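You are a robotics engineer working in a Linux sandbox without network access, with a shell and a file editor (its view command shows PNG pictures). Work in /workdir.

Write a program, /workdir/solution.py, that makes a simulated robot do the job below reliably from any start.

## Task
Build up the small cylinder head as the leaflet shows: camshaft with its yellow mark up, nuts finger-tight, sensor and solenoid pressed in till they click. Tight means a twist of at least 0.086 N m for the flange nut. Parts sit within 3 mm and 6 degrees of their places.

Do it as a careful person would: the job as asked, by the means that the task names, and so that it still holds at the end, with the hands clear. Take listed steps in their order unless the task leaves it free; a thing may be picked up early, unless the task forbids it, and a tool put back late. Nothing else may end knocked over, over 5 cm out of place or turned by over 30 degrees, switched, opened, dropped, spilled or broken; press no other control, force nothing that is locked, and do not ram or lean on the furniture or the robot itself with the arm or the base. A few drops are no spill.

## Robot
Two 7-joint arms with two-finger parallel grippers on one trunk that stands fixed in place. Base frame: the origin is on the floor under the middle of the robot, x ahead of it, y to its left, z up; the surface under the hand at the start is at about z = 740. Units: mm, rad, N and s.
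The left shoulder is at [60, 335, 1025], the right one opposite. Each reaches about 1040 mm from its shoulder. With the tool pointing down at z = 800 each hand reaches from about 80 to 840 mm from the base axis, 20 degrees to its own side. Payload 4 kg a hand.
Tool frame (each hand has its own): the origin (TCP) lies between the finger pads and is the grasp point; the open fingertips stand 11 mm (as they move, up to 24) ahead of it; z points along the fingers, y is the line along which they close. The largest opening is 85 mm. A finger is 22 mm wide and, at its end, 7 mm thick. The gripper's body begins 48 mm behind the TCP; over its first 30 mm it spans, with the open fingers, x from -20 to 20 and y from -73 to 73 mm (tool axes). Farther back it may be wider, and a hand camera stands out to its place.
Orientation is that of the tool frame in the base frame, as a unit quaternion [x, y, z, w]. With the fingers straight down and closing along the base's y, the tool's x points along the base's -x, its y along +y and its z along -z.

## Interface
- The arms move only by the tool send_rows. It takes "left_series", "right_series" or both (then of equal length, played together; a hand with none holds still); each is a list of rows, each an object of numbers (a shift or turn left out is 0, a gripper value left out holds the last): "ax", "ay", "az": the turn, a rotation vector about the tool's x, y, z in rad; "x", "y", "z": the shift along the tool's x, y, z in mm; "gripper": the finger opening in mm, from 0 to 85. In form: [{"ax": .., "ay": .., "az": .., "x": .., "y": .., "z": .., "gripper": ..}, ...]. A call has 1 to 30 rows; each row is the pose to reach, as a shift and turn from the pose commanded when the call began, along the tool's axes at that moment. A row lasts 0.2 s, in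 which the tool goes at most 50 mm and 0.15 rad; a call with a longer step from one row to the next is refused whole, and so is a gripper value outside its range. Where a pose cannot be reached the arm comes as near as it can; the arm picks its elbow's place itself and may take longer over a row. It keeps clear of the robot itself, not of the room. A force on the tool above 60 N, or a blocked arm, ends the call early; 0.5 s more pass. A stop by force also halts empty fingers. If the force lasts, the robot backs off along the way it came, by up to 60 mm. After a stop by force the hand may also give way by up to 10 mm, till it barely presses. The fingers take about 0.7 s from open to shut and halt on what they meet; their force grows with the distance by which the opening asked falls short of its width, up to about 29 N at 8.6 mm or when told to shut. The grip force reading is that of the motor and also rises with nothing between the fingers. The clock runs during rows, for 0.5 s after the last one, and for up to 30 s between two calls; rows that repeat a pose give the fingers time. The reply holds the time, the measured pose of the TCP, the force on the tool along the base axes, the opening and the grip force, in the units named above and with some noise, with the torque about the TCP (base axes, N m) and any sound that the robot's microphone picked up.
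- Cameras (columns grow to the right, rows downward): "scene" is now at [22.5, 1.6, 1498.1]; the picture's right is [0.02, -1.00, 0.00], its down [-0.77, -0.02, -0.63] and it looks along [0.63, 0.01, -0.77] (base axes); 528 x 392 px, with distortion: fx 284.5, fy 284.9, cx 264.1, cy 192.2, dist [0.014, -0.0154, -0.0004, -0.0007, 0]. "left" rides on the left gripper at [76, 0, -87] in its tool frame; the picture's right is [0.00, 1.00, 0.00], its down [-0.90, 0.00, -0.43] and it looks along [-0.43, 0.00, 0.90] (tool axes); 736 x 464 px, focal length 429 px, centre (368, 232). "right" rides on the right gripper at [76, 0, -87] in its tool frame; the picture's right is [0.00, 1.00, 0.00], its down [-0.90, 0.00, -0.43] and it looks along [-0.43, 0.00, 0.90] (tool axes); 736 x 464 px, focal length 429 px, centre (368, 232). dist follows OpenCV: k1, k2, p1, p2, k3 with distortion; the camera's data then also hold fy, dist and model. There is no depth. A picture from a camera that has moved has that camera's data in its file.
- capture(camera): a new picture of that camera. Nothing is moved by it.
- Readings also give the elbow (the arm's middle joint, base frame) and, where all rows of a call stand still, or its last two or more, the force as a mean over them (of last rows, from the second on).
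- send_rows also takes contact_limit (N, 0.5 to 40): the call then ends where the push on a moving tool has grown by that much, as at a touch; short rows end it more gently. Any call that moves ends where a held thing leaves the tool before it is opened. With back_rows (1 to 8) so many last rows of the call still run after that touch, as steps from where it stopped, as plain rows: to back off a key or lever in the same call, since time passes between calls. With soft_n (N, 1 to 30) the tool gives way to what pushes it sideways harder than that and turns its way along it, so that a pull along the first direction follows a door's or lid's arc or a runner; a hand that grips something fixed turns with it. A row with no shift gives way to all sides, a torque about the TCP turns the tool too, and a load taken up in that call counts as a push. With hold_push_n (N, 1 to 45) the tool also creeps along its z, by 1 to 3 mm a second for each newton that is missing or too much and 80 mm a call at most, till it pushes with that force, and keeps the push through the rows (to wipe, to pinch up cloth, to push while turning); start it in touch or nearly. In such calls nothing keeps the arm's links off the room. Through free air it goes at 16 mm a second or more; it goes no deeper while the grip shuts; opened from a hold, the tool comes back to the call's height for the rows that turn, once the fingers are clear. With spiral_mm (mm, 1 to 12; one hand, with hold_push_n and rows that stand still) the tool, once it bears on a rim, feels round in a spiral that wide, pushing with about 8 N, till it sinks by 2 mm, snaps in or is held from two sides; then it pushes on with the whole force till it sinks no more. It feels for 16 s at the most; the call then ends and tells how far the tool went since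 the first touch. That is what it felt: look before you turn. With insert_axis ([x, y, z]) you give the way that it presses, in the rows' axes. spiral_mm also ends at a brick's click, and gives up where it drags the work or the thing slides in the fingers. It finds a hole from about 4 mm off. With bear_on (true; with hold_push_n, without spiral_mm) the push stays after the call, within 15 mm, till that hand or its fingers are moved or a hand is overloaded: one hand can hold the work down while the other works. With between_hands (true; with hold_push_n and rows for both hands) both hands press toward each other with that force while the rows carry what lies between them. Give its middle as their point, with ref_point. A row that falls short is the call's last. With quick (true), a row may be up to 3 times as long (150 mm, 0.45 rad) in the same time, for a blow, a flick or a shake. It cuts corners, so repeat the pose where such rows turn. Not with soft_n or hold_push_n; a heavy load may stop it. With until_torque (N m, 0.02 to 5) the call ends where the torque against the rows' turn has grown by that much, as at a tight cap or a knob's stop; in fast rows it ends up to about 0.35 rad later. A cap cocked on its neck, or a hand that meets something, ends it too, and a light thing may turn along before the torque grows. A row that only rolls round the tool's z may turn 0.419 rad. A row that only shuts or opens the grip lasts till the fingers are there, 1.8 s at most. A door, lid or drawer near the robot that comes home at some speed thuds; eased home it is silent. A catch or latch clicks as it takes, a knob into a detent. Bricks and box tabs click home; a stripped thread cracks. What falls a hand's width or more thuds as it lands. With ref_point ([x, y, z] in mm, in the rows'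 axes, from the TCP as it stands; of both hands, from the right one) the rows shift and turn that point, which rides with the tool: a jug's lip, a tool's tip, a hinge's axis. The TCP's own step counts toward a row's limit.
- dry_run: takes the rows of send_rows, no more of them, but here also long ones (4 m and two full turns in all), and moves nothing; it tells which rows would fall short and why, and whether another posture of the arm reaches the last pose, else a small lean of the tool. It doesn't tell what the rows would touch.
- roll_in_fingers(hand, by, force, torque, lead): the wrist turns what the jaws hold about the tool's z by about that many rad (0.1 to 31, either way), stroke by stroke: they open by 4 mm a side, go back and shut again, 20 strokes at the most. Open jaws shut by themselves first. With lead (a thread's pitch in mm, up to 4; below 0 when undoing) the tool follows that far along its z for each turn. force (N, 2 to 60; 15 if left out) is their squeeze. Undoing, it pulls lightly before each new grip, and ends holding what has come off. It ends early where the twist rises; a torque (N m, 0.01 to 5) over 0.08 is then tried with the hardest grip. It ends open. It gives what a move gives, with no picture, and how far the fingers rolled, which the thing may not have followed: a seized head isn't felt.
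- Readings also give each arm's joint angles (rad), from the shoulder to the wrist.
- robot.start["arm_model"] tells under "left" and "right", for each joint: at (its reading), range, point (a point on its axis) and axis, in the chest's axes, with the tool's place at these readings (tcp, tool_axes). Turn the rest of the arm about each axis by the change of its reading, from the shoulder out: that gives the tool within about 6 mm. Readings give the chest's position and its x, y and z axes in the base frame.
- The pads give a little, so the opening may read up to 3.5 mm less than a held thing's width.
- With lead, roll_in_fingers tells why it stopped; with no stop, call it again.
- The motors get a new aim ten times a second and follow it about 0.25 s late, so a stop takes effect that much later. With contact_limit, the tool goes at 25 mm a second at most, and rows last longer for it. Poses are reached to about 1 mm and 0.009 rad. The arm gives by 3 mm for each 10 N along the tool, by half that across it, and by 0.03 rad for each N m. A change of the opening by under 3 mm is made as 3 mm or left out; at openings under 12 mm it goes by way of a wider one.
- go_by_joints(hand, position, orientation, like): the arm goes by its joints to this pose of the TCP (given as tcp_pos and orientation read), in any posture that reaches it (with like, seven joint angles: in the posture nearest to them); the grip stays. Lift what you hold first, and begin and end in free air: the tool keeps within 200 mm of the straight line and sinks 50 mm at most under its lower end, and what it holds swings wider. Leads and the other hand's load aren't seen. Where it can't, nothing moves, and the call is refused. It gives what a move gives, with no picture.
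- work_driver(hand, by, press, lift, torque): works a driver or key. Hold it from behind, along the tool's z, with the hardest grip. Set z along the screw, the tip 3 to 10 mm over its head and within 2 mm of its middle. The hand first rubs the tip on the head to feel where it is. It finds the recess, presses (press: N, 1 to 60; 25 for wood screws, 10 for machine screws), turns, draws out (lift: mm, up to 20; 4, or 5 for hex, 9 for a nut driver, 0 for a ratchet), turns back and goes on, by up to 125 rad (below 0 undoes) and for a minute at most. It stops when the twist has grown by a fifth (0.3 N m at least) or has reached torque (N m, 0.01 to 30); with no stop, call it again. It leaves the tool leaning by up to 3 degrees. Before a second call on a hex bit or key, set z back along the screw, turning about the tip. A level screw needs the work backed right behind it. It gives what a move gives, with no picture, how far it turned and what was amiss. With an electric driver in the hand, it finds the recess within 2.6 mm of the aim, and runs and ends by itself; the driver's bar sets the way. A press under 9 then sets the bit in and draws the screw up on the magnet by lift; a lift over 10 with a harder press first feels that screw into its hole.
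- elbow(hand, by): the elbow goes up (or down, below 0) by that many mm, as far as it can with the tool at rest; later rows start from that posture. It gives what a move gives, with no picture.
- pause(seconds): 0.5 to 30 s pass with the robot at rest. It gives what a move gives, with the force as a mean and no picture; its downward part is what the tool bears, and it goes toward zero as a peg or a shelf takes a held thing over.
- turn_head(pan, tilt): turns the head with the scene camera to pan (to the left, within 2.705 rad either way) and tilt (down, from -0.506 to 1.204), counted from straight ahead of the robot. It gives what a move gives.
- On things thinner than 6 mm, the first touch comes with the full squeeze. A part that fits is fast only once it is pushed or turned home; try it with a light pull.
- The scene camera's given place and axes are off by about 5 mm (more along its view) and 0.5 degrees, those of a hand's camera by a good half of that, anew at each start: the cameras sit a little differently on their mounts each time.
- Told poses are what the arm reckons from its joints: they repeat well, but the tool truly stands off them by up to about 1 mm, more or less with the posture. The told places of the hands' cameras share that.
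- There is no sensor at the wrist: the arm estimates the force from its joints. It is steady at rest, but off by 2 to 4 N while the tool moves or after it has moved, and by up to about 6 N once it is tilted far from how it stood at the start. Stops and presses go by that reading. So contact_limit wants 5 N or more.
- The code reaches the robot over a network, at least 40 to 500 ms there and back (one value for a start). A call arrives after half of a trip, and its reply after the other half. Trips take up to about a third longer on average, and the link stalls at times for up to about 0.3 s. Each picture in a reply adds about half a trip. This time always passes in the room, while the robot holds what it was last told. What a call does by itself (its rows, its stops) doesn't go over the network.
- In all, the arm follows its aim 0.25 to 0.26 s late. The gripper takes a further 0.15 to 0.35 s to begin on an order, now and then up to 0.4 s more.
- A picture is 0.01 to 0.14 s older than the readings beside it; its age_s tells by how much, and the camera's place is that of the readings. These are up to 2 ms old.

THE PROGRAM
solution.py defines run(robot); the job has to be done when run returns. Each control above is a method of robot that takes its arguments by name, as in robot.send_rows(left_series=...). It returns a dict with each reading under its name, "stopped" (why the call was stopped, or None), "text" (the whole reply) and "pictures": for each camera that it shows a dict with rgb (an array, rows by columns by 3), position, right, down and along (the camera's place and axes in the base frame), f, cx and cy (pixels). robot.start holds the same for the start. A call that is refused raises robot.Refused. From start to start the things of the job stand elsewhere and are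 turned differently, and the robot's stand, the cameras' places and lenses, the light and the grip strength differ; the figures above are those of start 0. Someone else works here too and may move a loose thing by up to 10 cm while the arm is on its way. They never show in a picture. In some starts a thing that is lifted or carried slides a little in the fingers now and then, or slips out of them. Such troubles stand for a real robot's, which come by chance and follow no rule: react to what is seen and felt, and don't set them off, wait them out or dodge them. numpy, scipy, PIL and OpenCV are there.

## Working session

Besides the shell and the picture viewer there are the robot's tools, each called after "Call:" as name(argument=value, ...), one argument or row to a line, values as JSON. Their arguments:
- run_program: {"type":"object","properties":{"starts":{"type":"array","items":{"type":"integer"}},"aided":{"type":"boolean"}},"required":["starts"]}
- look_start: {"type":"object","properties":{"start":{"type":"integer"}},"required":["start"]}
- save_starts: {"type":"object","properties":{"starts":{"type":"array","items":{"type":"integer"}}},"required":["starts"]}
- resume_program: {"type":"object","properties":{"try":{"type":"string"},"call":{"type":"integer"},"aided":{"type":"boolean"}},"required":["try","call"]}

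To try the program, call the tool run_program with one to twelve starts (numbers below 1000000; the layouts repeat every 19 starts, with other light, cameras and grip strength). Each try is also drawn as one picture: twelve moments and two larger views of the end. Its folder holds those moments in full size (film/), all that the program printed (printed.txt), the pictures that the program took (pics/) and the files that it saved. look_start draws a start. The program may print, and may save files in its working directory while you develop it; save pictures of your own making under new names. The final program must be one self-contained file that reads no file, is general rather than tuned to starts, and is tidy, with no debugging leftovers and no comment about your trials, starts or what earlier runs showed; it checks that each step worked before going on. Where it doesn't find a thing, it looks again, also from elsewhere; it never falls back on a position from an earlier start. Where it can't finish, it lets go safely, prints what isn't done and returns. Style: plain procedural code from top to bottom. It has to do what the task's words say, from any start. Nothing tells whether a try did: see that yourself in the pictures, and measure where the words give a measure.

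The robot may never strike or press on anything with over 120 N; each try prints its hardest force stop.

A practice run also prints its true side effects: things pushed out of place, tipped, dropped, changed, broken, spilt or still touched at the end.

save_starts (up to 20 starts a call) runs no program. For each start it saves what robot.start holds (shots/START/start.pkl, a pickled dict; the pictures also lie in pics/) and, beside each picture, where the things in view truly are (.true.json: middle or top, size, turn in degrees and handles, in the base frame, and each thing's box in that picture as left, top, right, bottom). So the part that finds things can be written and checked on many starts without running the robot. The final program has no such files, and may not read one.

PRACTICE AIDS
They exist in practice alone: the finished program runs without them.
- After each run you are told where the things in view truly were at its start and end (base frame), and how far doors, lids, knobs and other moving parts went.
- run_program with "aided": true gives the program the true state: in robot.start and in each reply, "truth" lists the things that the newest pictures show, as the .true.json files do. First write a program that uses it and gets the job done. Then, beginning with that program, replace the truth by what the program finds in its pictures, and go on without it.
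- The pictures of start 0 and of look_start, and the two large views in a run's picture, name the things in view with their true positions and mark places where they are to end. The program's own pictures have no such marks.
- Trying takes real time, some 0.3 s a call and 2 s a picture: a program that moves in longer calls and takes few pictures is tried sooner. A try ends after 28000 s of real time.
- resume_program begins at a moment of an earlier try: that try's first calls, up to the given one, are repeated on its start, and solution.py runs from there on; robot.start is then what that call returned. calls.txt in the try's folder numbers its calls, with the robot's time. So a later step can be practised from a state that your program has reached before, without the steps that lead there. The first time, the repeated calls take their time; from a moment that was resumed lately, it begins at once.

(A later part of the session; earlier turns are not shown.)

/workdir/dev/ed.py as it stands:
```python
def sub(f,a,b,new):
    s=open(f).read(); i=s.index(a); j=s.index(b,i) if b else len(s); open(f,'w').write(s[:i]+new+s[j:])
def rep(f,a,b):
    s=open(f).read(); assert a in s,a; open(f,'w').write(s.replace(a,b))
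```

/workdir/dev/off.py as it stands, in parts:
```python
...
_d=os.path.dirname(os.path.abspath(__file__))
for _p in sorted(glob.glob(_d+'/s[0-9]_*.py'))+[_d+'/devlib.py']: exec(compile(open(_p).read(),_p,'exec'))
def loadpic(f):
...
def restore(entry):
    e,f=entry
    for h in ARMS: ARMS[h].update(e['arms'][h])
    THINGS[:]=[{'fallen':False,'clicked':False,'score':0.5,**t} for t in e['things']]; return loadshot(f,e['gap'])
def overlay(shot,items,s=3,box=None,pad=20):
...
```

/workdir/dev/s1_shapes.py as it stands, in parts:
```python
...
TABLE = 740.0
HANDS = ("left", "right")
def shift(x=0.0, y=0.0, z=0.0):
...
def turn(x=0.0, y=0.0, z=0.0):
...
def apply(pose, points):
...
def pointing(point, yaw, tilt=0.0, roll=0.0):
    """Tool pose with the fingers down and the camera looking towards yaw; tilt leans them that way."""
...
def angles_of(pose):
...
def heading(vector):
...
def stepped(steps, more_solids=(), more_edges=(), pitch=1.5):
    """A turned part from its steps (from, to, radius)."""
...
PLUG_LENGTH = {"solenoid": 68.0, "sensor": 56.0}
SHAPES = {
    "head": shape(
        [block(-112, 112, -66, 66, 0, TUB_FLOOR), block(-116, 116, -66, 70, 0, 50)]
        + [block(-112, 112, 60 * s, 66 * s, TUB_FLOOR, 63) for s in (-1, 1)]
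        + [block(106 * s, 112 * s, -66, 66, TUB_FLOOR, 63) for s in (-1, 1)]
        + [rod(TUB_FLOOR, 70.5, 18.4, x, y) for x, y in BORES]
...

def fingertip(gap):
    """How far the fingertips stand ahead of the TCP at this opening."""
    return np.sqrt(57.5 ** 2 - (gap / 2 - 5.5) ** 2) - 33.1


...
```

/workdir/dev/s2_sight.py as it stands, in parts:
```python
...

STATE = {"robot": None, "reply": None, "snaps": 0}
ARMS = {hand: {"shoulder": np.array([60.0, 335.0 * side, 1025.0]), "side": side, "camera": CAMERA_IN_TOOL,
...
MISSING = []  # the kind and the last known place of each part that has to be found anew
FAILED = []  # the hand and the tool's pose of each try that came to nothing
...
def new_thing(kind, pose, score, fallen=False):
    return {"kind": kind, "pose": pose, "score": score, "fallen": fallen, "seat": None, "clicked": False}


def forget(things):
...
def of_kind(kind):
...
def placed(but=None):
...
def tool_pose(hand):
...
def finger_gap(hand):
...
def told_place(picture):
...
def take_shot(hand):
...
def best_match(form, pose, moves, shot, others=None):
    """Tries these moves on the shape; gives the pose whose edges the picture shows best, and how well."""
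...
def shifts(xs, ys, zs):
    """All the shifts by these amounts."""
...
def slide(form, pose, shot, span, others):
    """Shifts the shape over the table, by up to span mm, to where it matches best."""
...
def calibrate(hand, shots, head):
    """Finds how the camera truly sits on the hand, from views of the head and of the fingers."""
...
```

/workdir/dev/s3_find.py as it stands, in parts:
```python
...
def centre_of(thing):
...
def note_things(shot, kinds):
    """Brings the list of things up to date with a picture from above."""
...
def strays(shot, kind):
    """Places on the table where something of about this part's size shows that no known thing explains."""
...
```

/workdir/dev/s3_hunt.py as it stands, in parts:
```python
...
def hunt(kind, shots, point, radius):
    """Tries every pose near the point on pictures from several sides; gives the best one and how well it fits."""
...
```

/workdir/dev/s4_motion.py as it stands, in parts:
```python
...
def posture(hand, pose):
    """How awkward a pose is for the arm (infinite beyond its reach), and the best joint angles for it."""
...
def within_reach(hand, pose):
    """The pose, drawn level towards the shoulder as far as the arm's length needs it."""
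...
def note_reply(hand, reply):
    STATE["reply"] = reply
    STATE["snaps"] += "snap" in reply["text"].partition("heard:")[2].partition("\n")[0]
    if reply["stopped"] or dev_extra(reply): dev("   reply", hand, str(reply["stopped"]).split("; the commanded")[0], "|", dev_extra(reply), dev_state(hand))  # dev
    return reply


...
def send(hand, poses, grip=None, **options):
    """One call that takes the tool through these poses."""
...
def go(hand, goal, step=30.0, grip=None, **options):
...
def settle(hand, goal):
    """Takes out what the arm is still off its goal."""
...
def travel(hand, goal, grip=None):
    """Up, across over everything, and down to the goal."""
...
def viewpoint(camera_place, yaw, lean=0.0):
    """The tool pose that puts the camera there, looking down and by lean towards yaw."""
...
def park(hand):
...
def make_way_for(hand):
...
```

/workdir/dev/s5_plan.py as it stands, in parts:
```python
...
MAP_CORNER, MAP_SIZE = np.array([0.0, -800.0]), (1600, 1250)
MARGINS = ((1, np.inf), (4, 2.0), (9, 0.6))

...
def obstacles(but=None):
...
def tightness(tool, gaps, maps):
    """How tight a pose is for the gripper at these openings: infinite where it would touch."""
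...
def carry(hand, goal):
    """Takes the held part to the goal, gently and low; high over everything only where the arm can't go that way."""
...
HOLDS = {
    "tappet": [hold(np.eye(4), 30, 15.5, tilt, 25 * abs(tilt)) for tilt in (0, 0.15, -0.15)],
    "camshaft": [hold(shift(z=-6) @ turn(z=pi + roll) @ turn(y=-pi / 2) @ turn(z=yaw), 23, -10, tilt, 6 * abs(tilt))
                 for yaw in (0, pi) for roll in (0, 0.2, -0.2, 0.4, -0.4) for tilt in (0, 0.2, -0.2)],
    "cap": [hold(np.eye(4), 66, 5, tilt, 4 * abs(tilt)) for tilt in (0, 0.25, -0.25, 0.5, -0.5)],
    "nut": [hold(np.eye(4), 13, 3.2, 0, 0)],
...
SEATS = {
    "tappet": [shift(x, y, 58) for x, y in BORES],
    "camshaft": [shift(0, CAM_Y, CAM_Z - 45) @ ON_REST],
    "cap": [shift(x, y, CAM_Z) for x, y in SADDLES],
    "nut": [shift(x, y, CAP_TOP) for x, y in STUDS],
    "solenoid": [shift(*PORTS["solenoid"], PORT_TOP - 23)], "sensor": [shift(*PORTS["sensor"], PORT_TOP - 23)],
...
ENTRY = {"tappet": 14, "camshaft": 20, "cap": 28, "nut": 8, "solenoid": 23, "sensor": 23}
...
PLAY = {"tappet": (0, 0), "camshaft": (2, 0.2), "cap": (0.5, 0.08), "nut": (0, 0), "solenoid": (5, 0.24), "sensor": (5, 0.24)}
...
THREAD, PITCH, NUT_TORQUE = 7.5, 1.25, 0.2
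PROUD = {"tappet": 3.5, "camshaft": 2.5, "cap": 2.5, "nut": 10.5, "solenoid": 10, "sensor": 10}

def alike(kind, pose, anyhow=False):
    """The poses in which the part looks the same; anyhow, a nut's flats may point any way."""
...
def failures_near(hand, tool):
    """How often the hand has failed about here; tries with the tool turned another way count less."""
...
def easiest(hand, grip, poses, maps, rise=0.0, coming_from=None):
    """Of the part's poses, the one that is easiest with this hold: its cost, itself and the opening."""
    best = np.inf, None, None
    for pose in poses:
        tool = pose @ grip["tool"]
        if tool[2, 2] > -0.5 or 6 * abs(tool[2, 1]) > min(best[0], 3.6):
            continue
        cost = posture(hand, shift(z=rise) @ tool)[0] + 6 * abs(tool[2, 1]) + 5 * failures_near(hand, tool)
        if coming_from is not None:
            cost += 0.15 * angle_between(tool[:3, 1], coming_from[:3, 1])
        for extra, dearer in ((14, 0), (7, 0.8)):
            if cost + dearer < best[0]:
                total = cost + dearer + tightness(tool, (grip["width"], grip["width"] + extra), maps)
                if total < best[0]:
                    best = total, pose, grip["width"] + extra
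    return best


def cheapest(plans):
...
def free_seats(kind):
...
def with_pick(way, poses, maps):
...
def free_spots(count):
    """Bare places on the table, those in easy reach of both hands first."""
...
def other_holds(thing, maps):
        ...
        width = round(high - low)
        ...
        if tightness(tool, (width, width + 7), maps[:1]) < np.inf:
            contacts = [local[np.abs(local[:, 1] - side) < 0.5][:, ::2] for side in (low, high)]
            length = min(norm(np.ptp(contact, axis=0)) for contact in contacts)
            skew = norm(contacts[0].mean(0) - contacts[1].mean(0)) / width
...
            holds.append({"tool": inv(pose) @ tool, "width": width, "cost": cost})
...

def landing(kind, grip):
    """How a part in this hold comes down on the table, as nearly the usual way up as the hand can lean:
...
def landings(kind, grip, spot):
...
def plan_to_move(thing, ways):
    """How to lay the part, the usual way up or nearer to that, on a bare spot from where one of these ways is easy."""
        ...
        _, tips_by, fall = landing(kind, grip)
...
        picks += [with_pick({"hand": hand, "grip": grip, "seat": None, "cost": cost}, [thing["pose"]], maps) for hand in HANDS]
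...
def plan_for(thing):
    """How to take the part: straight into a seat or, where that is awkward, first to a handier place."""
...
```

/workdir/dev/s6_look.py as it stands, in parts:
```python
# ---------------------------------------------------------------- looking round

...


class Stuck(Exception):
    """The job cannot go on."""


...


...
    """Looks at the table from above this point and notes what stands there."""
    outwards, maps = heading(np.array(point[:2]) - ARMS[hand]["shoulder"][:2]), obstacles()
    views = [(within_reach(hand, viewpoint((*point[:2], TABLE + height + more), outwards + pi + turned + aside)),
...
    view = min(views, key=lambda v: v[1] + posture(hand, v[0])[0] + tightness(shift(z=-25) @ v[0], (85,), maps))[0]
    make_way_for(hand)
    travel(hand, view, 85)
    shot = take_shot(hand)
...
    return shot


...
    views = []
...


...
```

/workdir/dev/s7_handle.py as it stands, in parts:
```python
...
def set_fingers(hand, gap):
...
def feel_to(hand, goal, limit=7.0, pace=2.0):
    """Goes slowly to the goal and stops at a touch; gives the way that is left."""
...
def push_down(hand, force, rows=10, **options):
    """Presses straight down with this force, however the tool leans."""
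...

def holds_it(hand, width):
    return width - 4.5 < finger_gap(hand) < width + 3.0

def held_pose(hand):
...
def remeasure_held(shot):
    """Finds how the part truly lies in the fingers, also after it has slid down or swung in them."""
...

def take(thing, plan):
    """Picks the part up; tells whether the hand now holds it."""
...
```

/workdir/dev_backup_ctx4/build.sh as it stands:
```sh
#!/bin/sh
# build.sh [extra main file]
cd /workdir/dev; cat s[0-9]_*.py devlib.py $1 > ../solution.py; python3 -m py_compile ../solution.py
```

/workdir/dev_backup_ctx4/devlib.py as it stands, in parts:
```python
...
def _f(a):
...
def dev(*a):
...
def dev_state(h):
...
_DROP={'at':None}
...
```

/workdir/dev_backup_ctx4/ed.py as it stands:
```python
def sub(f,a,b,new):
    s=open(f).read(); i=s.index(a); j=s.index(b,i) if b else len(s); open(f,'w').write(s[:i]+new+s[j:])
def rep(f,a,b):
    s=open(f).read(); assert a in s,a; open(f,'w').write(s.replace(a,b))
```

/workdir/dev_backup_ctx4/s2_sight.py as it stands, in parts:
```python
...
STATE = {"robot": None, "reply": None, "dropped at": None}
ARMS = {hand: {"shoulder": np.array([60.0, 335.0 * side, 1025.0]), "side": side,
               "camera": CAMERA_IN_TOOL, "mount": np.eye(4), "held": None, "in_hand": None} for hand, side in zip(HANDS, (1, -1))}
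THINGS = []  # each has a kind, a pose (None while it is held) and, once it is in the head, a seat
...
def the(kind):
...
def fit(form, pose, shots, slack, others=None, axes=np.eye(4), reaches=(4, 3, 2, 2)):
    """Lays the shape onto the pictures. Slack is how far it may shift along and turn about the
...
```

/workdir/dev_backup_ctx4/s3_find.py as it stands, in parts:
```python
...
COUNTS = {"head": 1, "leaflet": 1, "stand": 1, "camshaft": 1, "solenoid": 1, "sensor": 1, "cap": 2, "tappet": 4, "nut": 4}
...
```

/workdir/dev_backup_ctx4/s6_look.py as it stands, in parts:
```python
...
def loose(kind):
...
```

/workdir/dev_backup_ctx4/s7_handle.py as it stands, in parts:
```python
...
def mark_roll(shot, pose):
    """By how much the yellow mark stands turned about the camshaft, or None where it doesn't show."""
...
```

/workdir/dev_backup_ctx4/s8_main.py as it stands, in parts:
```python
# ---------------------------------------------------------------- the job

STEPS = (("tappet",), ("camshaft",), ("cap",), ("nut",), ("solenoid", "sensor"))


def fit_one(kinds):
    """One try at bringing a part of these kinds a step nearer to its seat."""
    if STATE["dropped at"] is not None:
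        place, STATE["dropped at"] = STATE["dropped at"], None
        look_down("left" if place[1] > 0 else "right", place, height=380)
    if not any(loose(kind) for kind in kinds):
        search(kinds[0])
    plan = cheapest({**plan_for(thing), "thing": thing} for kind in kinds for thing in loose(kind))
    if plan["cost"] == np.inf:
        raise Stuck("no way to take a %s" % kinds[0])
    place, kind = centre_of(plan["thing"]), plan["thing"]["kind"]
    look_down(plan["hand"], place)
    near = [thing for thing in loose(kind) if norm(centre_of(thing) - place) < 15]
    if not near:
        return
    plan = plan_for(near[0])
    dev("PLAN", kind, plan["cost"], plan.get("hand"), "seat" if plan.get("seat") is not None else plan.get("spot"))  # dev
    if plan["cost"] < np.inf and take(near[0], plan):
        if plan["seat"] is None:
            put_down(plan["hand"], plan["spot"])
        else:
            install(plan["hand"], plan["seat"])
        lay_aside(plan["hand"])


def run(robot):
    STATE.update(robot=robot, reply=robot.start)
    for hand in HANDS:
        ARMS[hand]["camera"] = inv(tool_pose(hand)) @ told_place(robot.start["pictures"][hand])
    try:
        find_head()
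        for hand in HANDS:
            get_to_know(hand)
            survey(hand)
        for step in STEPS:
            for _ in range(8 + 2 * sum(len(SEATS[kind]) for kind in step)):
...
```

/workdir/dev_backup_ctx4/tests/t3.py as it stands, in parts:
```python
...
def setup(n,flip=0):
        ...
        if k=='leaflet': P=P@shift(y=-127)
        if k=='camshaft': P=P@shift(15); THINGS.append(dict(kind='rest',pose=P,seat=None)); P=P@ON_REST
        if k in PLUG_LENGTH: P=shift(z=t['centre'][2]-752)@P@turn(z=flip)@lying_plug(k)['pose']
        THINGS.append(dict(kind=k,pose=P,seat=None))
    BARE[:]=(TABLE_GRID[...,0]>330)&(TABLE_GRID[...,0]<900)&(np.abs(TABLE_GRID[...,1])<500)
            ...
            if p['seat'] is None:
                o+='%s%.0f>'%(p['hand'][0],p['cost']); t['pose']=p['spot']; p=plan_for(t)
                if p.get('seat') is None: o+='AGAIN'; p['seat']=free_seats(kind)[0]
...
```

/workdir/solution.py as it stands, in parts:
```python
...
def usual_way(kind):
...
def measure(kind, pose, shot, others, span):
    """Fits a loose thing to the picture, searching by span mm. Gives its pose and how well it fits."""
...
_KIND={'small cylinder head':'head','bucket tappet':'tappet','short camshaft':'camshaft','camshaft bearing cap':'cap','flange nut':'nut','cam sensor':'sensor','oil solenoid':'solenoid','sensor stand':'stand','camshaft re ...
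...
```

```bash
cd /workdir/dev; python3 - <<'E'
from ed import *
rep('s5_plan.py','cost = 4 * (length < 8) + 25 * skew + abs(aside) / 12 + 0.04 * (8 - depth) ** 2','cost = 4 * (length < 6) + 200 * skew ** 2 + abs(aside) / 12 + 0.04 * (8 - depth) ** 2 + width / 30')
rep('s5_plan.py','cost = grip["cost"] + 3 + 3 * tips_by + 12 * (tips_by > 0.62) + fall / 2','cost = grip["cost"] + 2.5 + 3 * tips_by + 12 * (tips_by > TIPS_BACK.get(kind, pi)) + fall')
rep('s5_plan.py','THREAD, PITCH,','# From how far aslant a part still tips back onto its foot.\nTIPS_BACK = {"tappet": 0.72, "cap": 0.5, "nut": 0.85}\nTHREAD, PITCH,')
open('s6_look.py','w').write('''# ---------------------------------------------------------------- looking round

SWEEP = [((x, y), height, turned) for height, turned in ((380, 0), (300, 1.2))
         for x, y in ((560, -150), (400, -330), (650, -400), (780, -150), (400, 0), (560, 200), (400, 350), (650, 420), (780, 150))]


class Stuck(Exception):
    """The job cannot go on."""


def hand_near(point):
    return "left" if point[1] > 0 else "right"


def look_down(hand, point, height=300, turned=0.0, kinds=None):
    """Looks at the table from above this point and notes what stands there."""
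    outwards, maps = heading(np.array(point[:2]) - ARMS[hand]["shoulder"][:2]), obstacles()
    views = [(within_reach(hand, viewpoint((*point[:2], TABLE + height + more), outwards + pi + turned + aside)),
              abs(aside) + more / 40) for more in (0, 80) for aside in (0, 0.8, -0.8, 1.6, -1.6, 2.3, -2.3)]
    view = min(views, key=lambda v: v[1] + posture(hand, v[0])[0] + tightness(shift(z=-25) @ v[0], (85,), maps))[0]
    make_way_for(hand)
    travel(hand, view, 85)
    shot = take_shot(hand)
    note_things(shot, ["stand"] + [kind for kind in SEATS if free_seats(kind)] if kinds is None else kinds)
    return shot


def view_of(hand, point, yaw, nearest, leans, maps):
    """The closest easy pose from which the camera looks towards yaw at the point, and its cost."""
    views = []
    for more, lean in product((0, 30, 60, 100, 150, 220), leans):
        back = apply(turn(z=yaw) @ turn(y=-lean), [0, 0, nearest + more])
        wanted = viewpoint(point + back, yaw, lean)
        view = within_reach(hand, wanted)
        cost = more / 25 + 8 * abs(lean - leans[0]) + norm(view[:3, 3] - wanted[:3, 3]) / 12
        views.append((view, cost + posture(hand, view)[0] + 3 * tightness(shift(z=-20) @ view, (85,), maps)))
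    return min(views, key=lambda view: view[1])


def look_round(point, nearest):
    """Pictures of the point from four sides."""
    maps, rounds = obstacles(), []
    for hand in HANDS:
        inwards = heading(ARMS[hand]["shoulder"] - point)
        rounds.append((hand, [view_of(hand, point, inwards + aside, nearest, (0.45, 0.25, 0), maps) for aside in (-2.3, -0.8, 0.8, 2.3)]))
    hand, views = min(rounds, key=lambda option: sum(min(cost, 20) for _, cost in option[1]))
    make_way_for(hand)
    return [take_shot(hand) for view, cost in views if cost < np.inf and travel(hand, view, 85)]


def find_head():
    for hand, point in (("left", (600, 110)), ("right", (600, -110)), ("left", (480, 250)), ("left", (700, 0))):
        look_down(hand, point, 620, kinds=[kind for kind in ("head", "leaflet") if not the(kind)])
        if the("head") and the("leaflet"):
            return
    if not the("head"):
        raise Stuck("the cylinder head was not found")


def set_head(pose):
    the("head")["pose"] = pose
    for thing in THINGS:
        if thing["seat"] is not None:
            thing["pose"] = pose @ thing["seat"]


def remeasure_head(shot, span=3):
    head = the("head")
    pose = slide(SHAPES["head"], head["pose"], shot, span, placed(head))[0]
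    pose, score = fit(SHAPES["head"], pose, [shot], (span, span, 1, 0.002, 0.002, span / 300), placed(head))
    dev("   head", inv(head["pose"]) @ pose, score)  # dev
    if score > 0.45:
        set_head(pose)
    return score > 0.45


def check_head():
    """Makes sure of the head's place, and finds it anew where it has been moved."""
    for _ in range(3):
        place = the("head")["pose"][:3, 3]
        if remeasure_head(look_down(hand_near(place), place, 400, kinds=()), 15):
            return
        forget(of_kind("head"))
        find_head()
    raise Stuck("the cylinder head can no longer be made out")


def get_to_know(hand):
    """Calibrates the hand's camera on the head."""
    for height in (375, 340, 420):
        head = the("head")["pose"]
        outwards = heading(head[:2, 3] - ARMS[hand]["shoulder"][:2])
        shots = []
        make_way_for(hand)
        for yaw in outwards + pi + np.array([-1.3, 0, 1.3]):
            travel(hand, viewpoint(head[:3, 3] + [10 * np.cos(yaw), 10 * np.sin(yaw), height], yaw), 85)
            shots.append(take_shot(hand))
        pose, score = calibrate(hand, shots, shift(*head[:2, 3], TABLE) @ turn(z=heading(head[:3, 0])))
        dev("score", score)  # dev
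        if score > 0.6:
            return set_head(pose)
        ARMS[hand]["mount"] = np.eye(4)
        forget(of_kind("head"))
        find_head()
    raise Stuck("the %s camera could not be calibrated" % hand)


def take_stock():
    """Calibrates both cameras and looks the table over till every thing has been seen."""
    find_head()
    for hand in HANDS:
        get_to_know(hand)
        for x in (690, 420):
            look_down(hand, (x, 280 * ARMS[hand]["side"]), 410)
    for point, height, turned in SWEEP[:9]:
        if any(len(of_kind(kind)) != COUNTS[kind] for kind in ("stand", *SEATS)):
            look_down(hand_near(point), point, height, turned)


# ---------------------------------------------------------------- searching for a part

def mislay(thing, place):
    """Notes that the part has to be found anew, and looked at closely, as it may lie anyhow."""
    dev("MISLAID", thing["kind"], place)  # dev
    forget([thing])
    MISSING.append((thing["kind"], place))


def hunt_at(kind, point, radius):
    shots = look_round(point, 150 + radius + np.ptp(SHAPES[kind]["corners"], axis=0).max() / 2)
    pose, score = hunt(kind, shots, point, radius) if len(shots) > 1 else (None, 0.0)
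    if pose is not None: dev("   HUNT", kind, point, radius, len(shots), "->", apply(pose, SHAPES[kind]["middle"]), pose[:3, 2], score, dev_truth(kind, apply(pose, SHAPES[kind]["middle"])))  # dev
    return new_thing(kind, pose, score, fallen=True)


def search_table(kind, looks, known):
    """Looks closely at all that these looks show away from the known places; gives the part, or None."""
    for point, height, turned in looks:
        shot = look_down(hand_near(point), point, height, turned)
        new = [thing for thing in loose(kind) if all(norm((centre_of(thing) - place)[:2]) > 8 for place in known)]
        forget(new)
        for place in [centre_of(thing) for thing in new] + strays(shot, kind):
            if all(norm((place - other)[:2]) > 8 for other in known):
                known.append(place)
                thing = hunt_at(kind, place, 21)
                if thing["score"] > 0.36:
                    return thing
    return None


def search_head(kind, near):
    """Looks into the head, first near this place; gives what is most like the part there."""
    found = []
    for point in sorted(apply(the("head")["pose"], [(x, 0, 75) for x in (-75, 0, 75)]), key=lambda point: norm(point - near)):
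        found.append(hunt_at(kind, point, 76))
        if found[-1]["score"] > 0.45:
            break
    return max(found, key=lambda thing: thing["score"])


def lies_in(kind, pose, seat):
    off = inv(the("head")["pose"] @ seat) @ pose
    return norm(apply(off, SHAPES[kind]["middle"]) - SHAPES[kind]["middle"]) < 2.6 and off[2, 2] > 0.996


def search(kind, near):
    """Searches for one more such part: round this place, in the head, and then all over the table."""
    known = [centre_of(thing) for thing in loose(kind)]
    thing = search_table(kind, [(near, 360, 0), (near, 440, 1.6)], known)
    if thing is None:
        in_head = search_head(kind, near)
        thing = in_head if in_head["score"] > 0.42 else search_table(kind, SWEEP, known) or in_head
    if thing["score"] > 0.33:
        thing["seat"] = next((seat for seat in free_seats(kind) if lies_in(kind, thing["pose"], seat)), None)
        THINGS.append(thing)
        set_head(the("head")["pose"])


''')
rep('s4_motion.py','''    STATE["reply"] = reply
''','''    STATE["reply"] = reply
    STATE["snaps"] += "snap" in reply["text"].partition("heard:")[2].partition("\\n")[0]
''')
E
grep -h "snap" ../runs/010_*/log.txt | cut -c1-200 | head -3; grep -h "heard" ../runs/01*/log.txt | sed 's/.*heard/heard/; s/p=.*//' | sort | uniq -c; grep -A3 "PLAN camshaft" -m1 ../runs/010_start104/log.txt >/dev/null; grep -B3 "proud camshaft" ../runs/010_start104/log.txt | cut -c1-200; grep -h "reply" ../runs/01*/log.txt | sed 's/.*reply \(left\|right\)//; s/p=.*//; s/[0-9.]\+/N/g; s/left\|right/H/g' | cut -c1-170 | sort | uniq -c | sort -rn | head -30
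```

```text
1546.4    reply right None | heard: snap p=[539.8 105.2 893] F=[-3 -5.9 19.4] T=[0.17 0.23 -0.17] gap=0.0 gf=27.8 j7=-1.381
1694.3    reply left None | heard: snap p=[528.8 197.4 881] F=[-3.7 3.1 21] T=[-0.15 0.43 -0.02] gap=0.0 gf=27.7 j7=1.51
1827.1    reply right None | heard: snap p=[534.3 98.4 892.8] F=[-3.5 -2.2 19] T=[-0.33 0.33 0.21] gap=0.0 gf=23.9 j7=-1.388
     16 heard: snap 
      8 heard: thud 
 498.5    head <[-0.04 0.09 0.23] [-0.04 0.03 0]> 0.74
 500.6    settled <[0.21 -0.13 0.23] [0.03 -0.14 0.02]>
 505.4    felt <[-0.51 0.56 -1.57] [-0.05 0.02 0.01]> p=[489.1 233.1 852.4] F=[-0.6 0.2 -1.8] T=[0.22 -0.06 0.25] gap=23.8 gf=36.6 j7=0.813
 505.4    proud camshaft -0.43
    110  stopped in row N (H hand): the force on the tool changed by as much as was asked |  
     76  None | fingers rolled: N | strokes: N 
     38  the twist at the wrist rose to the torque asked for | fingers rolled: N | strokes: N 
     16  None | heard: snap 
     14  None | H hand out of reach, approached as far as the arm can: row N (row N: the arm would meet the other arm; short by N mm and N rad) 
      5  None | heard: thud 
      3  stopped in row N (H hand): the held thing H the tool |  
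      3  stopped in row N (H hand): it sank and bears again, or is held from two sides | the H tool went since the first touch: [-N, -N, -N] 
      3  stopped (H hand): the held thing H the tool | heard: thud 
      2  the jaws are shut, and hold nothing | fingers rolled: N | strokes: N 
      2  stopped in row N (H hand): it sank and bears again, or is held from two sides | the H tool went since the first touch: [-N, -N, N] 
      1  stopped in row N (H hand): it sank and bears again, or is held from two sides | the H tool went since the first touch: [N, -N, N] 
      1  stopped in row N (H hand): it sank and bears again, or is held from two sides | the H tool went since the first touch: [-N, N, N] 
      1  stopped in row N (H hand): it sank and bears again, or is held from two sides | the H tool went since the first touch: [-N, N, -N] 
      1  None | the H tool went since the first touch: [N, N, -N] 
      1  None | the H tool went since the first touch: [-N, -N, -N] 
```

```bash
cd /workdir/dev; python3 - <<'E'
from ed import *
rep('s4_motion.py','"snap" in reply["text"].partition("heard:")[2].partition("\\n")[0]','"snap" in reply["text"]')
rep('s2_sight.py','"seat": None, "clicked": False}','"seat": None, "done": False}')
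rep('off.py',"'clicked':False","'done':False")
sub('s6_look.py','def lies_in(','def search(','''def lies_in(kind, pose, seat):
    off, middle = inv(the("head")["pose"] @ seat) @ pose, SHAPES[kind]["middle"]
    apart = apply(pose, middle) - apply(the("head")["pose"] @ seat, middle)
    return norm(apart[:2]) < 2.2 and -3 < apart[2] < PROUD[kind] and off[2, 2] > 0.995


''')
rep('s5_plan.py','''                total = cost + dearer + tightness(tool, (grip["width"], grip["width"] + extra), maps)
                if total < best[0]:''','''                total = cost + dearer + tightness(tool, (grip["width"], grip["width"] + extra), maps)
                if total < best[0] and tightness(tool @ shift(z=-HOVER), (grip["width"] + extra,), maps) < np.inf:''')
rep('s5_plan.py','MARGINS = ((1, np.inf), (4, 2.0), (9, 0.6))','MARGINS = ((1, np.inf), (4, 2.0), (9, 0.6))  # what it costs to come this near to a thing\nHOVER = 70')
rep('s5_plan.py','"nut": 10.5, "solenoid": 10','"nut": 12, "solenoid": 10')
sub('s7_handle.py','def take(',None,'''def close_in(hand, tool):
    """Goes in along the fingers and shuts them; tells whether nothing stood in the way."""
    go(hand, tool @ shift(z=-28))
    settle(hand, tool @ shift(z=-28))
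    if feel_to(hand, tool, pace=3.5) > 3:
        return False
    settle(hand, tool)
    set_fingers(hand, 0)
    dev("   shut", dev_state(hand))  # dev
    return True


def draw_off(hand, opening):
    set_fingers(hand, opening)
    go(hand, tool_pose(hand) @ shift(z=-HOVER), 15)


def take(plan):
    """Picks the part up; tells whether the hand now holds it."""
    thing, hand, grip = plan["thing"], plan["hand"], plan["grip"]
    make_way_for(hand)
    if not travel(hand, plan["pick"] @ grip["tool"] @ shift(z=-HOVER), plan["opening"]):
        return False
    seen, score = measure(thing["kind"], thing["pose"], take_shot(hand), placed(thing), 2.5 if thing["fallen"] else 5)
    dev("   hover", seen[:3, 3] - thing["pose"][:3, 3], inv(thing["pose"]) @ seen, score)  # dev
    if score < 0.25 and not (thing["fallen"] and score == 0):
        return False
    thing["pose"] = pose = seen @ inv(thing["pose"]) @ plan["pick"]
    if not close_in(hand, pose @ grip["tool"]) or not holds_it(hand, grip["width"], plan["seat"] is None):
        draw_off(hand, plan["opening"])
        return False
    in_hand, middle = inv(tool_pose(hand)) @ pose, SHAPES[thing["kind"]]["middle"]
    in_hand[1, 3] += apply(inv(grip["tool"]), middle)[1] - apply(in_hand, middle)[1]
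    ARMS[hand].update(held=thing, in_hand=in_hand, width=round(finger_gap(hand)))
    thing["pose"] = None
    lifted = go(hand, shift(z=45) @ tool_pose(hand), 15, contact_limit=25)
    if still_held(hand) and not lifted:
        let_go(hand, plan["opening"])
    if still_held(hand) and plan["seat"] is not None:
        remeasure_held(take_shot(hand))
    return still_held(hand)


def still_held(hand):
    """Whether the part is still in the fingers; one that is gone has to be found anew."""
    arm = ARMS[hand]
    if arm["held"] and not holds_it(hand, arm["width"]):
        dev("LOST", arm["held"]["kind"], dev_state(hand))  # dev
        set_fingers(hand, 0)
        arm["width"] = round(finger_gap(hand))
        if arm["width"] < 6:
            mislay(arm["held"], apply(held_pose(hand), SHAPES[arm["held"]["kind"]]["middle"]))
            arm["held"] = None
    return arm["held"] is not None


def let_go(hand, opening):
    arm = ARMS[hand]
    arm["held"]["pose"], arm["held"] = held_pose(hand), None
    draw_off(hand, opening)


def grip_of(hand):
    return {"tool": inv(ARMS[hand]["in_hand"]), "width": ARMS[hand]["width"]}


def bring_over(hand, poses, rise):
    """Carries the part to above the easiest of these poses; gives that pose and the opening to let go with."""
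    cost, goal, opening = easiest(hand, grip_of(hand), poses, obstacles(), rise, tool_pose(hand))
    dev("   bring over", cost, opening)  # dev
    if cost == np.inf:
        return None, None
    tool = goal @ grip_of(hand)["tool"]
    arrived = carry(hand, shift(z=rise + 18) @ tool)
    if still_held(hand) and not arrived:
        FAILED.append((hand, tool))
    return (goal, opening) if still_held(hand) and arrived else (None, None)


def lower_and_leave(hand, way_down, opening):
    """Lowers the part till it touches and lets go. Unless it is a plug, it may tip, so it is looked at anew."""
    feel_to(hand, shift(z=-way_down) @ tool_pose(hand), 5, 1.2)
    if still_held(hand):
        thing = ARMS[hand]["held"]
        let_go(hand, opening)
        thing["fallen"] = False
        if thing["kind"] not in PLUG_LENGTH:
            mislay(thing, centre_of(thing))


def put_down(hand, spots):
    """Lays the held part on the easiest of these spots."""
    poses = [pose for spot in spots for pose in landings(ARMS[hand]["held"]["kind"], grip_of(hand), spot)]
    goal, opening = bring_over(hand, poses, 15)
    if goal is not None:
        go(hand, shift(z=16) @ goal @ grip_of(hand)["tool"], 15)
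        lower_and_leave(hand, 18, opening)


def lay_aside(hand):
    """Frees the hand by laying its part on some bare place or, failing that, where it is."""
    for _ in range(3):
        if still_held(hand):
            put_down(hand, [shift(*place) @ turn(z=yaw) for place in free_spots(6) for yaw in np.arange(8) * pi / 4])
    if still_held(hand):
        lower_and_leave(hand, tool_pose(hand)[2, 3] - TABLE, ARMS[hand]["width"] + 10)


# ---------------------------------------------------------------- fitting the parts

def line_up(hand, seat, rise):
    """Measures the held part and the head; gives the tool's pose with the part in the seat."""
    shot = take_shot(hand)
    if not (remeasure_held(shot) & remeasure_head(shot)):
        return None
    tool = the("head")["pose"] @ seat @ inv(ARMS[hand]["in_hand"])
    go(hand, shift(z=rise) @ tool, 15)
    settle(hand, shift(z=rise) @ tool)
    return tool if still_held(hand) else None


def proud_of(hand, tool):
    return tool_pose(hand)[2, 3] - tool[2, 3]


def start_thread(hand):
    """Gives the held nut its first turn under a light push; tells whether it then holds against a light pull."""
    room = np.clip(2.85 - ARMS[hand]["side"] * STATE["reply"][hand + "_joint angles"][6], 0.3, 3.0)
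    tool, axis = tool_pose(hand), shift(*held_pose(hand)[:3, 3])
    send(hand, [axis @ turn(z=-a) @ inv(axis) @ tool for a in np.arange(0, room, 0.12)], hold_push_n=5)
    dev("   first turn", room, tool_pose(hand)[:3, 3] - tool[:3, 3], dev_state(hand))  # dev
    return feel_to(hand, shift(z=7) @ tool_pose(hand), 10, 0.7) > 4.5


def lower_in(hand, tool, attempt):
    """Lowers the held part into its seat by feel; tells whether it went in."""
    kind = ARMS[hand]["held"]["kind"]
    feel_to(hand, shift(z=4 if kind == "nut" else -2) @ tool, 7, 1.3)
    dev("   proud", kind, proud_of(hand, tool))  # dev
    if kind == "nut":
        if attempt and proud_of(hand, tool) > 5:
            push_down(hand, 5, spiral_mm=2)
        return 5 < proud_of(hand, tool) < PROUD[kind] and start_thread(hand)
    if proud_of(hand, tool) > PROUD[kind] and still_held(hand):
        push_down(hand, 10, spiral_mm=3.5)
        dev("   SPIRAL proud", kind, proud_of(hand, tool))  # dev
    return proud_of(hand, tool) < PROUD[kind]


def set_in(hand, seat):
    """Sets the held part into its seat and lets go of it; keeps hold of one that won't go in."""
    thing, rise = ARMS[hand]["held"], ENTRY[ARMS[hand]["held"]["kind"]]
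    goal, opening = bring_over(hand, alike(thing["kind"], the("head")["pose"] @ seat, True), rise)
    if goal is None:
        return
    turned_seat, thing["snaps"] = inv(the("head")["pose"]) @ goal, STATE["snaps"]
    tool = line_up(hand, turned_seat, rise + 5)
    for attempt in range(3):
        tool = None if tool is None else line_up(hand, turned_seat, rise + 5)
        went_in = tool is not None and lower_in(hand, tool, attempt)
        if not still_held(hand):
            return
        if went_in:
            let_go(hand, opening)
            thing["seat"] = seat
            return set_head(the("head")["pose"])
        if tool is not None:
            go(hand, shift(z=rise + 12 - proud_of(hand, tool)) @ tool_pose(hand), 6, contact_limit=25)
    FAILED.append((hand, goal @ grip_of(hand)["tool"]))


def come_over(thing, point, width, opening):
    """Brings the handier hand to just above the seated part; gives it, and its pose with the fingertips at the point."""
    maps = obstacles(thing)
    options = [(hand, pointing(point, yaw) @ shift(z=-fingertip(width))) for hand in HANDS for yaw in np.arange(24) * pi / 12]
    hand, tool = min(options, key=lambda o: posture(o[0], shift(z=20) @ o[1])[0] + tightness(o[1], (opening,), maps)
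                     + norm(tool_pose(o[0])[:3, 3] - point) / 150)
    make_way_for(hand)
    if not travel(hand, shift(z=50) @ tool, opening):
        return hand, None
    go(hand, shift(z=20) @ tool)
    settle(hand, shift(z=20) @ tool)
    return hand, tool


def tighten(thing):
    """Turns the nut down with the fingers; tells whether it got tight, at the end of its thread."""
    hand, tool = come_over(thing, apply(thing["pose"], [0, 0, 3.5]), 13, 23)
    if tool is None:
        return False
    left, tight = THREAD, False
    for _ in range(6):
        feel_to(hand, pointing(tool[:3, 3] + [0, 0, max(left, 0)], angles_of(tool_pose(hand))[0]), 10)
        reply = note_reply(hand, STATE["robot"].roll_in_fingers(hand=hand, by=31, lead=PITCH, torque=NUT_TORQUE))
        left -= float(reply["text"].split("fingers rolled:")[1].split()[0]) * PITCH / (2 * pi)
        dev("   rolled", left, tool_pose(hand)[:3, 3] - tool[:3, 3])  # dev
        if reply["stopped"]:
            set_fingers(hand, 27)
            tight = "twist" in reply["stopped"]
            if left < 1.5:
                break
            left = 0
    dev("   TIGHT" if tight else "   NOT TIGHT")  # dev
    dev_twist(hand)  # dev
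    draw_off(hand, 27)
    return tight


def press_home(thing):
    """Presses the plug in with shut fingertips; tells whether it has clicked."""
    hand, tool = come_over(thing, apply(thing["pose"], [0, 0, PLUG_LENGTH[thing["kind"]]]), 0, 0)
    if tool is None:
        return False
    before = thing.get("snaps", STATE["snaps"])
    if feel_to(hand, shift(z=-5) @ tool, 6, 1.3) > 1.5:
        for force in (20, 32, 45):
            push_down(hand, force)
            if STATE["snaps"] > before:
                break
    dev("   CLICK" if STATE["snaps"] > before else "   NO CLICK", proud_of(hand, tool))  # dev
    go(hand, shift(z=HOVER) @ tool, 15)
    set_fingers(hand, 85)
    return STATE["snaps"] > before


def sits_right(thing, shots):
    """Whether the pictures show the part down in its seat."""
    remeasure_head(shots[0])
    form, others = SHAPES[thing["kind"]], placed(thing)
    turns = np.arange(0, pi / 3, 0.13) if thing["kind"] == "nut" else (0,)
    pose = max((best_match(form, thing["pose"] @ turn(z=a), shifts(0, 0, np.arange(-2, 14, 0.5)), shot, others)
                for a in turns for shot in shots), key=lambda f: f[1])[0]
    pose, score = fit(form, pose, shots, (0.4, 0.4, 2, 0.02, 0.02, 0.05), others)
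    dev("   inspect", thing["kind"], len(shots), pose[:3, 3] - thing["pose"][:3, 3], score, dev_truth(thing["kind"], centre_of(thing)))  # dev
    return score > 0.4 and norm(apply(pose, form["middle"]) - centre_of(thing)) < 2.6


def finish(thing):
    """Makes a seated nut or plug fast, and checks each seated part by sight."""
    fast = tighten(thing) if thing["kind"] == "nut" else press_home(thing) if thing["kind"] in PLUG_LENGTH else True
    hand = min(HANDS, key=lambda hand: norm(tool_pose(hand)[:3, 3] - centre_of(thing)))
    there = sits_right(thing, [take_shot(hand)])
    if not there:
        there = any(sits_right(thing, [shot]) for shot in look_round(centre_of(thing), 220))
    thing["done"] = fast and there
    if not there:
        mislay(thing, centre_of(thing))


def camshaft_roll(nearest):
    """Looks at the seated camshaft's flange from above; gives how far the mark stands off the top, or None."""
    camshaft, maps = the("camshaft"), obstacles()
    point = apply(camshaft["pose"], [0, 0, -112])
    options = [(hand, *view_of(hand, point, yaw, nearest, (0,), maps)) for hand in HANDS for yaw in np.arange(8) * pi / 4]
    hand, view, _ = min(options, key=lambda o: o[2] + norm(tool_pose(o[0])[:3, 3] - point) / 300)
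    make_way_for(hand)
    travel(hand, view, 85)
    shot = take_shot(hand)
    pose = slide(FLANGE, camshaft["pose"], shot, 2, [])[0]
    pose, score = fit(FLANGE, pose, [shot], (2, 2, 0.5, 0.002, 0.002, 0.004), [])
    roll = mark_roll(shot, pose)  # dev
    dev("   MARK", hand, "none" if roll is None else np.degrees(roll), score, apply(pose, [0, 0, -112]) - point, dev_truth("camshaft", point))  # dev
    return mark_roll(shot, pose) if score > 0.25 else None


def keep_mark_up():
    """The camshaft is free to creep round in its saddles: turns it back till the mark is on top."""
    for attempt in range(4):
        roll = camshaft_roll(200 + 25 * attempt)
        if roll is None:
            continue
        if abs(roll) < 0.03 + 0.008 * attempt:
            return
        pose, maps = the("camshaft")["pose"], obstacles(the("camshaft"))
        plan = cheapest(with_pick({"hand": hand, "grip": grip, "cost": grip["cost"]}, [pose @ turn(z=roll)], maps)
                        for hand in HANDS for grip in HOLDS["camshaft"])
        if plan["cost"] < np.inf:
            hand, tool = plan["hand"], plan["pick"] @ plan["grip"]["tool"]
            make_way_for(hand)
            if travel(hand, tool @ shift(z=-HOVER), plan["opening"]):
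                if close_in(hand, tool) and holds_it(hand, plan["grip"]["width"]):
                    go(hand, pose @ turn(z=-roll) @ inv(pose) @ tool_pose(hand), contact_limit=25)
                draw_off(hand, plan["opening"])
    raise Stuck("the camshaft's mark could not be brought to the top")


''')
rep('s7_handle.py','''def holds_it(hand, width):
    return width - 4.5 < finger_gap(hand) < width + 3.0''','''def holds_it(hand, width, anyhow=False):
    return (width / 2 if anyhow else width - 4.5) < finger_gap(hand) < width + (5 if anyhow else 3)''')
rep('s5_plan.py','THREAD, PITCH, NUT_TORQUE = 7.5,','THREAD, PITCH, NUT_TORQUE = 7.1,')
rep('s1_shapes.py','''

def fingertip(''','''FLANGE = stepped([(-129.5, -118, 20.8), (-118, -87, 11.5)])


def fingertip(''')
open('s8_main.py','w').write('''# ---------------------------------------------------------------- the job

STEPS = (("tappet",), ("camshaft",), ("cap",), ("nut",), ("solenoid", "sensor"))


def left_to_do(kinds):
    return [kind for kind in kinds if sum(thing["done"] for thing in of_kind(kind)) < COUNTS[kind]]


def choose(parts):
    """The part to take next: a fallen one first, then the easiest and clearest, else one that is in their way."""
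    plans = [plan_for(thing) for thing in parts]
    plan = min(plans, key=lambda p: p["cost"] + 30 * max(0, 0.45 - p["thing"]["score"]) - 100 * p["thing"]["fallen"])
    if plan["cost"] < np.inf:
        return plan["thing"]
    beside = [other for kind in SEATS for other in loose(kind)
              if any(0 < norm(centre_of(other) - centre_of(thing)) < 80 for thing in parts)]
    plan = cheapest(plan_to_move(other, []) for other in beside)
    return plan["thing"] if plan["cost"] < np.inf else None


def move_one(kinds):
    """One try at bringing a part of these kinds into its seat, or a step nearer to it."""
    if not any(loose(kind) for kind in kinds):
        search(kinds[0], STATE.get("last seen", centre_of(the("head"))))
    parts = [thing for kind in kinds if free_seats(kind) for thing in loose(kind)]
    if not parts:
        if free_seats(kinds[0]):
            raise Stuck("no %s was found" % kinds[0])
        return
    thing = choose(parts)
    if thing is None:
        if all(part["fallen"] for part in parts):
            raise Stuck("there is no way to take the %s" % parts[0]["kind"])
        thing = next(part for part in parts if not part["fallen"])
        return mislay(thing, centre_of(thing))
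    kind, place = thing["kind"], centre_of(thing)
    STATE["last seen"] = place
    look_down(hand_near(place), place)
    thing = next((thing for thing in loose(kind) if norm(centre_of(thing) - place) < 15), None)
    if thing is None:
        dev("GONE", kind, place)  # dev
        look_down(hand_near(place), place, 420, 1.6)
        return
    plan = plan_for(thing) if kind in kinds else plan_to_move(thing, [])
    dev("PLAN", kind, plan["cost"], plan.get("hand"), "seat" if plan.get("seat") is not None else plan.get("spot"), *([plan["grip"]["width"], np.degrees(angles_of(plan["pick"] @ plan["grip"]["tool"])), landing(kind, plan["grip"])[1:]] if "spot" in plan else []))  # dev
    if plan["cost"] == np.inf:
        return
    hand = plan["hand"]
    if not take(plan):
        dev("NOT TAKEN")  # dev
        if thing["pose"] is not None:
            tool = plan["pick"] @ plan["grip"]["tool"]
            if thing["fallen"] or any(failures_near(either, tool) for either in HANDS):
                mislay(thing, place)
            FAILED.append((hand, tool))
    elif plan["seat"] is None:
        put_down(hand, [plan["spot"]])
    else:
        set_in(hand, plan["seat"])
    if still_held(hand):
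        dev("NOT PLACED")  # dev
        lay_aside(hand)
        check_head()


def work_on(kinds):
    """Does one step of the leaflet."""
    for _ in range(10 + 4 * sum(COUNTS[kind] for kind in kinds)):
        try:
            while MISSING:
                search(*MISSING.pop())
            if any(free_seats(kind) for kind in kinds):
                move_one([kind for kind in kinds if free_seats(kind)])
            for thing in [thing for thing in THINGS if thing["seat"] is not None and not thing["done"]]:
                finish(thing)
            if not left_to_do(["camshaft"]):
                keep_mark_up()
        except STATE["robot"].Refused:
            dev(_tb.format_exc())  # dev
            for hand in HANDS:
                lay_aside(hand)
        if not left_to_do(kinds):
            return
    raise Stuck("the %s would not go in" % left_to_do(kinds)[0])


def run(robot):
    STATE.update(robot=robot, reply=robot.start)
    for hand in HANDS:
        ARMS[hand]["camera"] = inv(tool_pose(hand)) @ told_place(robot.start["pictures"][hand])
    try:
        take_stock()
        for kinds in STEPS:
            work_on(kinds)
        print("The cylinder head is built up.")
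    except (Stuck, robot.Refused) as why:
        print("Stopped: %s. Not done: %s." % (why, ", ".join(left_to_do(SEATS)) or "the last check"))
        dev("STUCK", why)  # dev
    dev_end()  # dev
    for hand in HANDS:
        lay_aside(hand)
        park(hand)
''')
rep('s2_sight.py','STATE = {"robot": None, "reply": None, "snaps": 0}','STATE = {"robot": None, "reply": None, "snaps": 0}')
s=open('devlib.py').read()
s+='''
def dev_truth(kind,place):
    T=[t for t in ((_LOG[-1]['truth'] if _LOG else None) or []) if _KIND[t['name']]==kind]
    if not T: return ''
    t=min(T,key=lambda t:norm(t['centre']-place)); return 'true %s tilt %s'%(_f(t['centre']),t['tilt'])
def dev_twist(hand): pass
def dev_end():
    if the('head'):
        p=the('head')['pose'][:3,3]; look_down(hand_near(p),p,330,kinds=())
        for t in _LOG[-1]['truth'] or []:
            if _KIND[t['name']] in SEATS: dev('END',_KIND[t['name']],apply(inv(the('head')['pose']),t['centre']).round(),t['tilt'])
'''
open('devlib.py','w').write(s)
E
./build.sh; python3 -m pyflakes ../solution.py 2>&1 | head; python3 - <<'E'
import sys; sys.path.insert(0,'/workdir/dev'); from ed import *
rep('/workdir/dev/tests/t3.py',"dict(kind='rest',pose=P,seat=None)","new_thing('rest',P,1)"); rep('/workdir/dev/tests/t3.py',"dict(kind=k,pose=P,seat=None)","new_thing(k,P,1)")
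rep('/workdir/dev/tests/t3.py',"t['pose']=p['spot'];","t['pose']=p['spot']@usual_way(kind); o+='w%d>'%p['grip']['width'];")
E
(python3 tests/t3.py 0 2 4 6 8 10 12 14 16 18 > /tmp/d0.txt 2>&1 &  python3 tests/t3.py 1 3 5 7 9 11 13 15 17 > /tmp/d1.txt 2>&1; wait); cat /tmp/d0.txt /tmp/d1.txt | sort -n | sed -E 's/ (tap|nut|cap):[lr][0-4]\.[0-9]//g'
```

```text
python3.13: No module named pyflakes
0 - 9s tap:r5>w30>l2.0 cam:l0.0 sol:r0.4 sen:r4>w25>r0.7
1 - 7s cam:l0.0 nut:r6>w13>l2.0 sol:r1.8 sen:r5>w25>l0.7
2 - 5s cam:l0.0 sol:r1.0 sen:r4>w25>r0.4
3 - 1s cam:l0.0 sol:l4.0 sen:r0.4
4 - 1s cam:l0.0 sol:l1.1 sen:r1.0
5 - 1s cam:l0.0 sol:r1.9 sen:r1.3
6 L 6s cam:l0.0 sol:r4.3 sen:l4>w25>l0.5
7 - 12s cam:l0.5 nut:r5>w13>l2.0 sol:r4>w25>l0.5 sen:r4>w25>r0.4
8 - 10s cam:l0.2 nut:r6>w13>l2.0 sol:r4>w25>l1.0 sen:r4>w25>l0.4
9 - 15s tap:r6>w30>l2.0 tap:r6>w30>l2.0 tap:r4>w30>l2.0 cam:l0.0 sol:r5.8 sen:r4>w23>l0.4
10 - 6s tap:r5.5 cam:l0.0 sol:r5>w25>l0.5 sen:l1.8
11 L 7s cam:l0.0 sol:r0.7 sen:l4>w25>l0.6
12 - 12s cam:l0.0 nut:l7>w13>l2.0 sol:l5>w25>l1.2 sen:l5>w25>l1.5
13 - 4s cam:l0.1 sol:r4>w25>r0.4 sen:r0.9
14 - 15s tap:r5>w30>l2.0 cam:l0.0 nut:r6>w13>l2.0 nut:r5>w13>l2.0 sol:l6>w68>l0.4 sen:l4>w25>l0.4
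15 - 6s cam:l0.0 sol:r4>w25>l0.4 sen:l2.9
16 - 5s cam:l0.0 sol:r6>w68>l0.7 sen:l2.2
17 - 4s cam:l0.0 cap:l4>w18>r0.6 sol:l1.9 sen:r1.8
18 - 11s tap:r5>w30>l2.0 cam:l0.0 nut:r6>w13>l2.0 nut:r6>w13>l2.0 sol:r1.6 sen:l6>w25>l1.2
```

```bash
cd /workdir/dev; python3 - <<'E'
from ed import *
rep('s5_plan.py','np.abs(local[:, 1] - side) < 0.5]','np.abs(local[:, 1] - side) < 0.3]')
rep('s5_plan.py','4 * (length < 6)','4 * (length < 7.5)')
rep('s5_plan.py','+ width / 30','+ width / 15')
rep('s5_plan.py','grip["cost"] + 2.5 + 3 * tips_by','grip["cost"] + 2 + 3 * tips_by')
E
cat > ex8.py <<'E'
def dev_twist(hand):
    if _DROP.get('twisted',0)>=2: return
    _DROP['twisted']=_DROP.get('twisted',0)+1
    set_fingers(hand,0); t0=tool_pose(hand); out=[]
    for k in range(8):
        r=note_reply(hand,STATE['robot'].send_rows(**{hand+'_series':[{'az':0.015*(k>0)}]*3}))
        out.append((np.degrees(heading((inv(t0)@tool_pose(hand))[:3,0])),r[hand+'_wrist_torque'][2],finger_gap(hand)))
        if abs(out[-1][1]-out[0][1])>0.3: break
    dev('TWIST',out)
E
python3 tests/t3.py 14 8 | cut -c1-250; ./build.sh ex8.py
```

```text
14 - 14s tap:l2.8 tap:r2.2 tap:r3.7 tap:r4>w30>l2.0 cam:l0.0 cap:l2.0 cap:l2.0 nut:r2.9 nut:r2.9 nut:r6>w13>l2.0 nut:r4>w13>l2.0 sol:l7>w25>l0.4 sen:l4>w25>l0.4
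8 - 9s tap:r2.0 tap:r3.4 tap:r2.4 tap:r3.0 cam:l0.2 cap:l0.6 cap:r1.9 nut:r6>w13>l2.0 nut:r2.0 nut:r2.3 nut:r2.7 sol:r5>w25>l1.0 sen:r4>w25>l0.4
```

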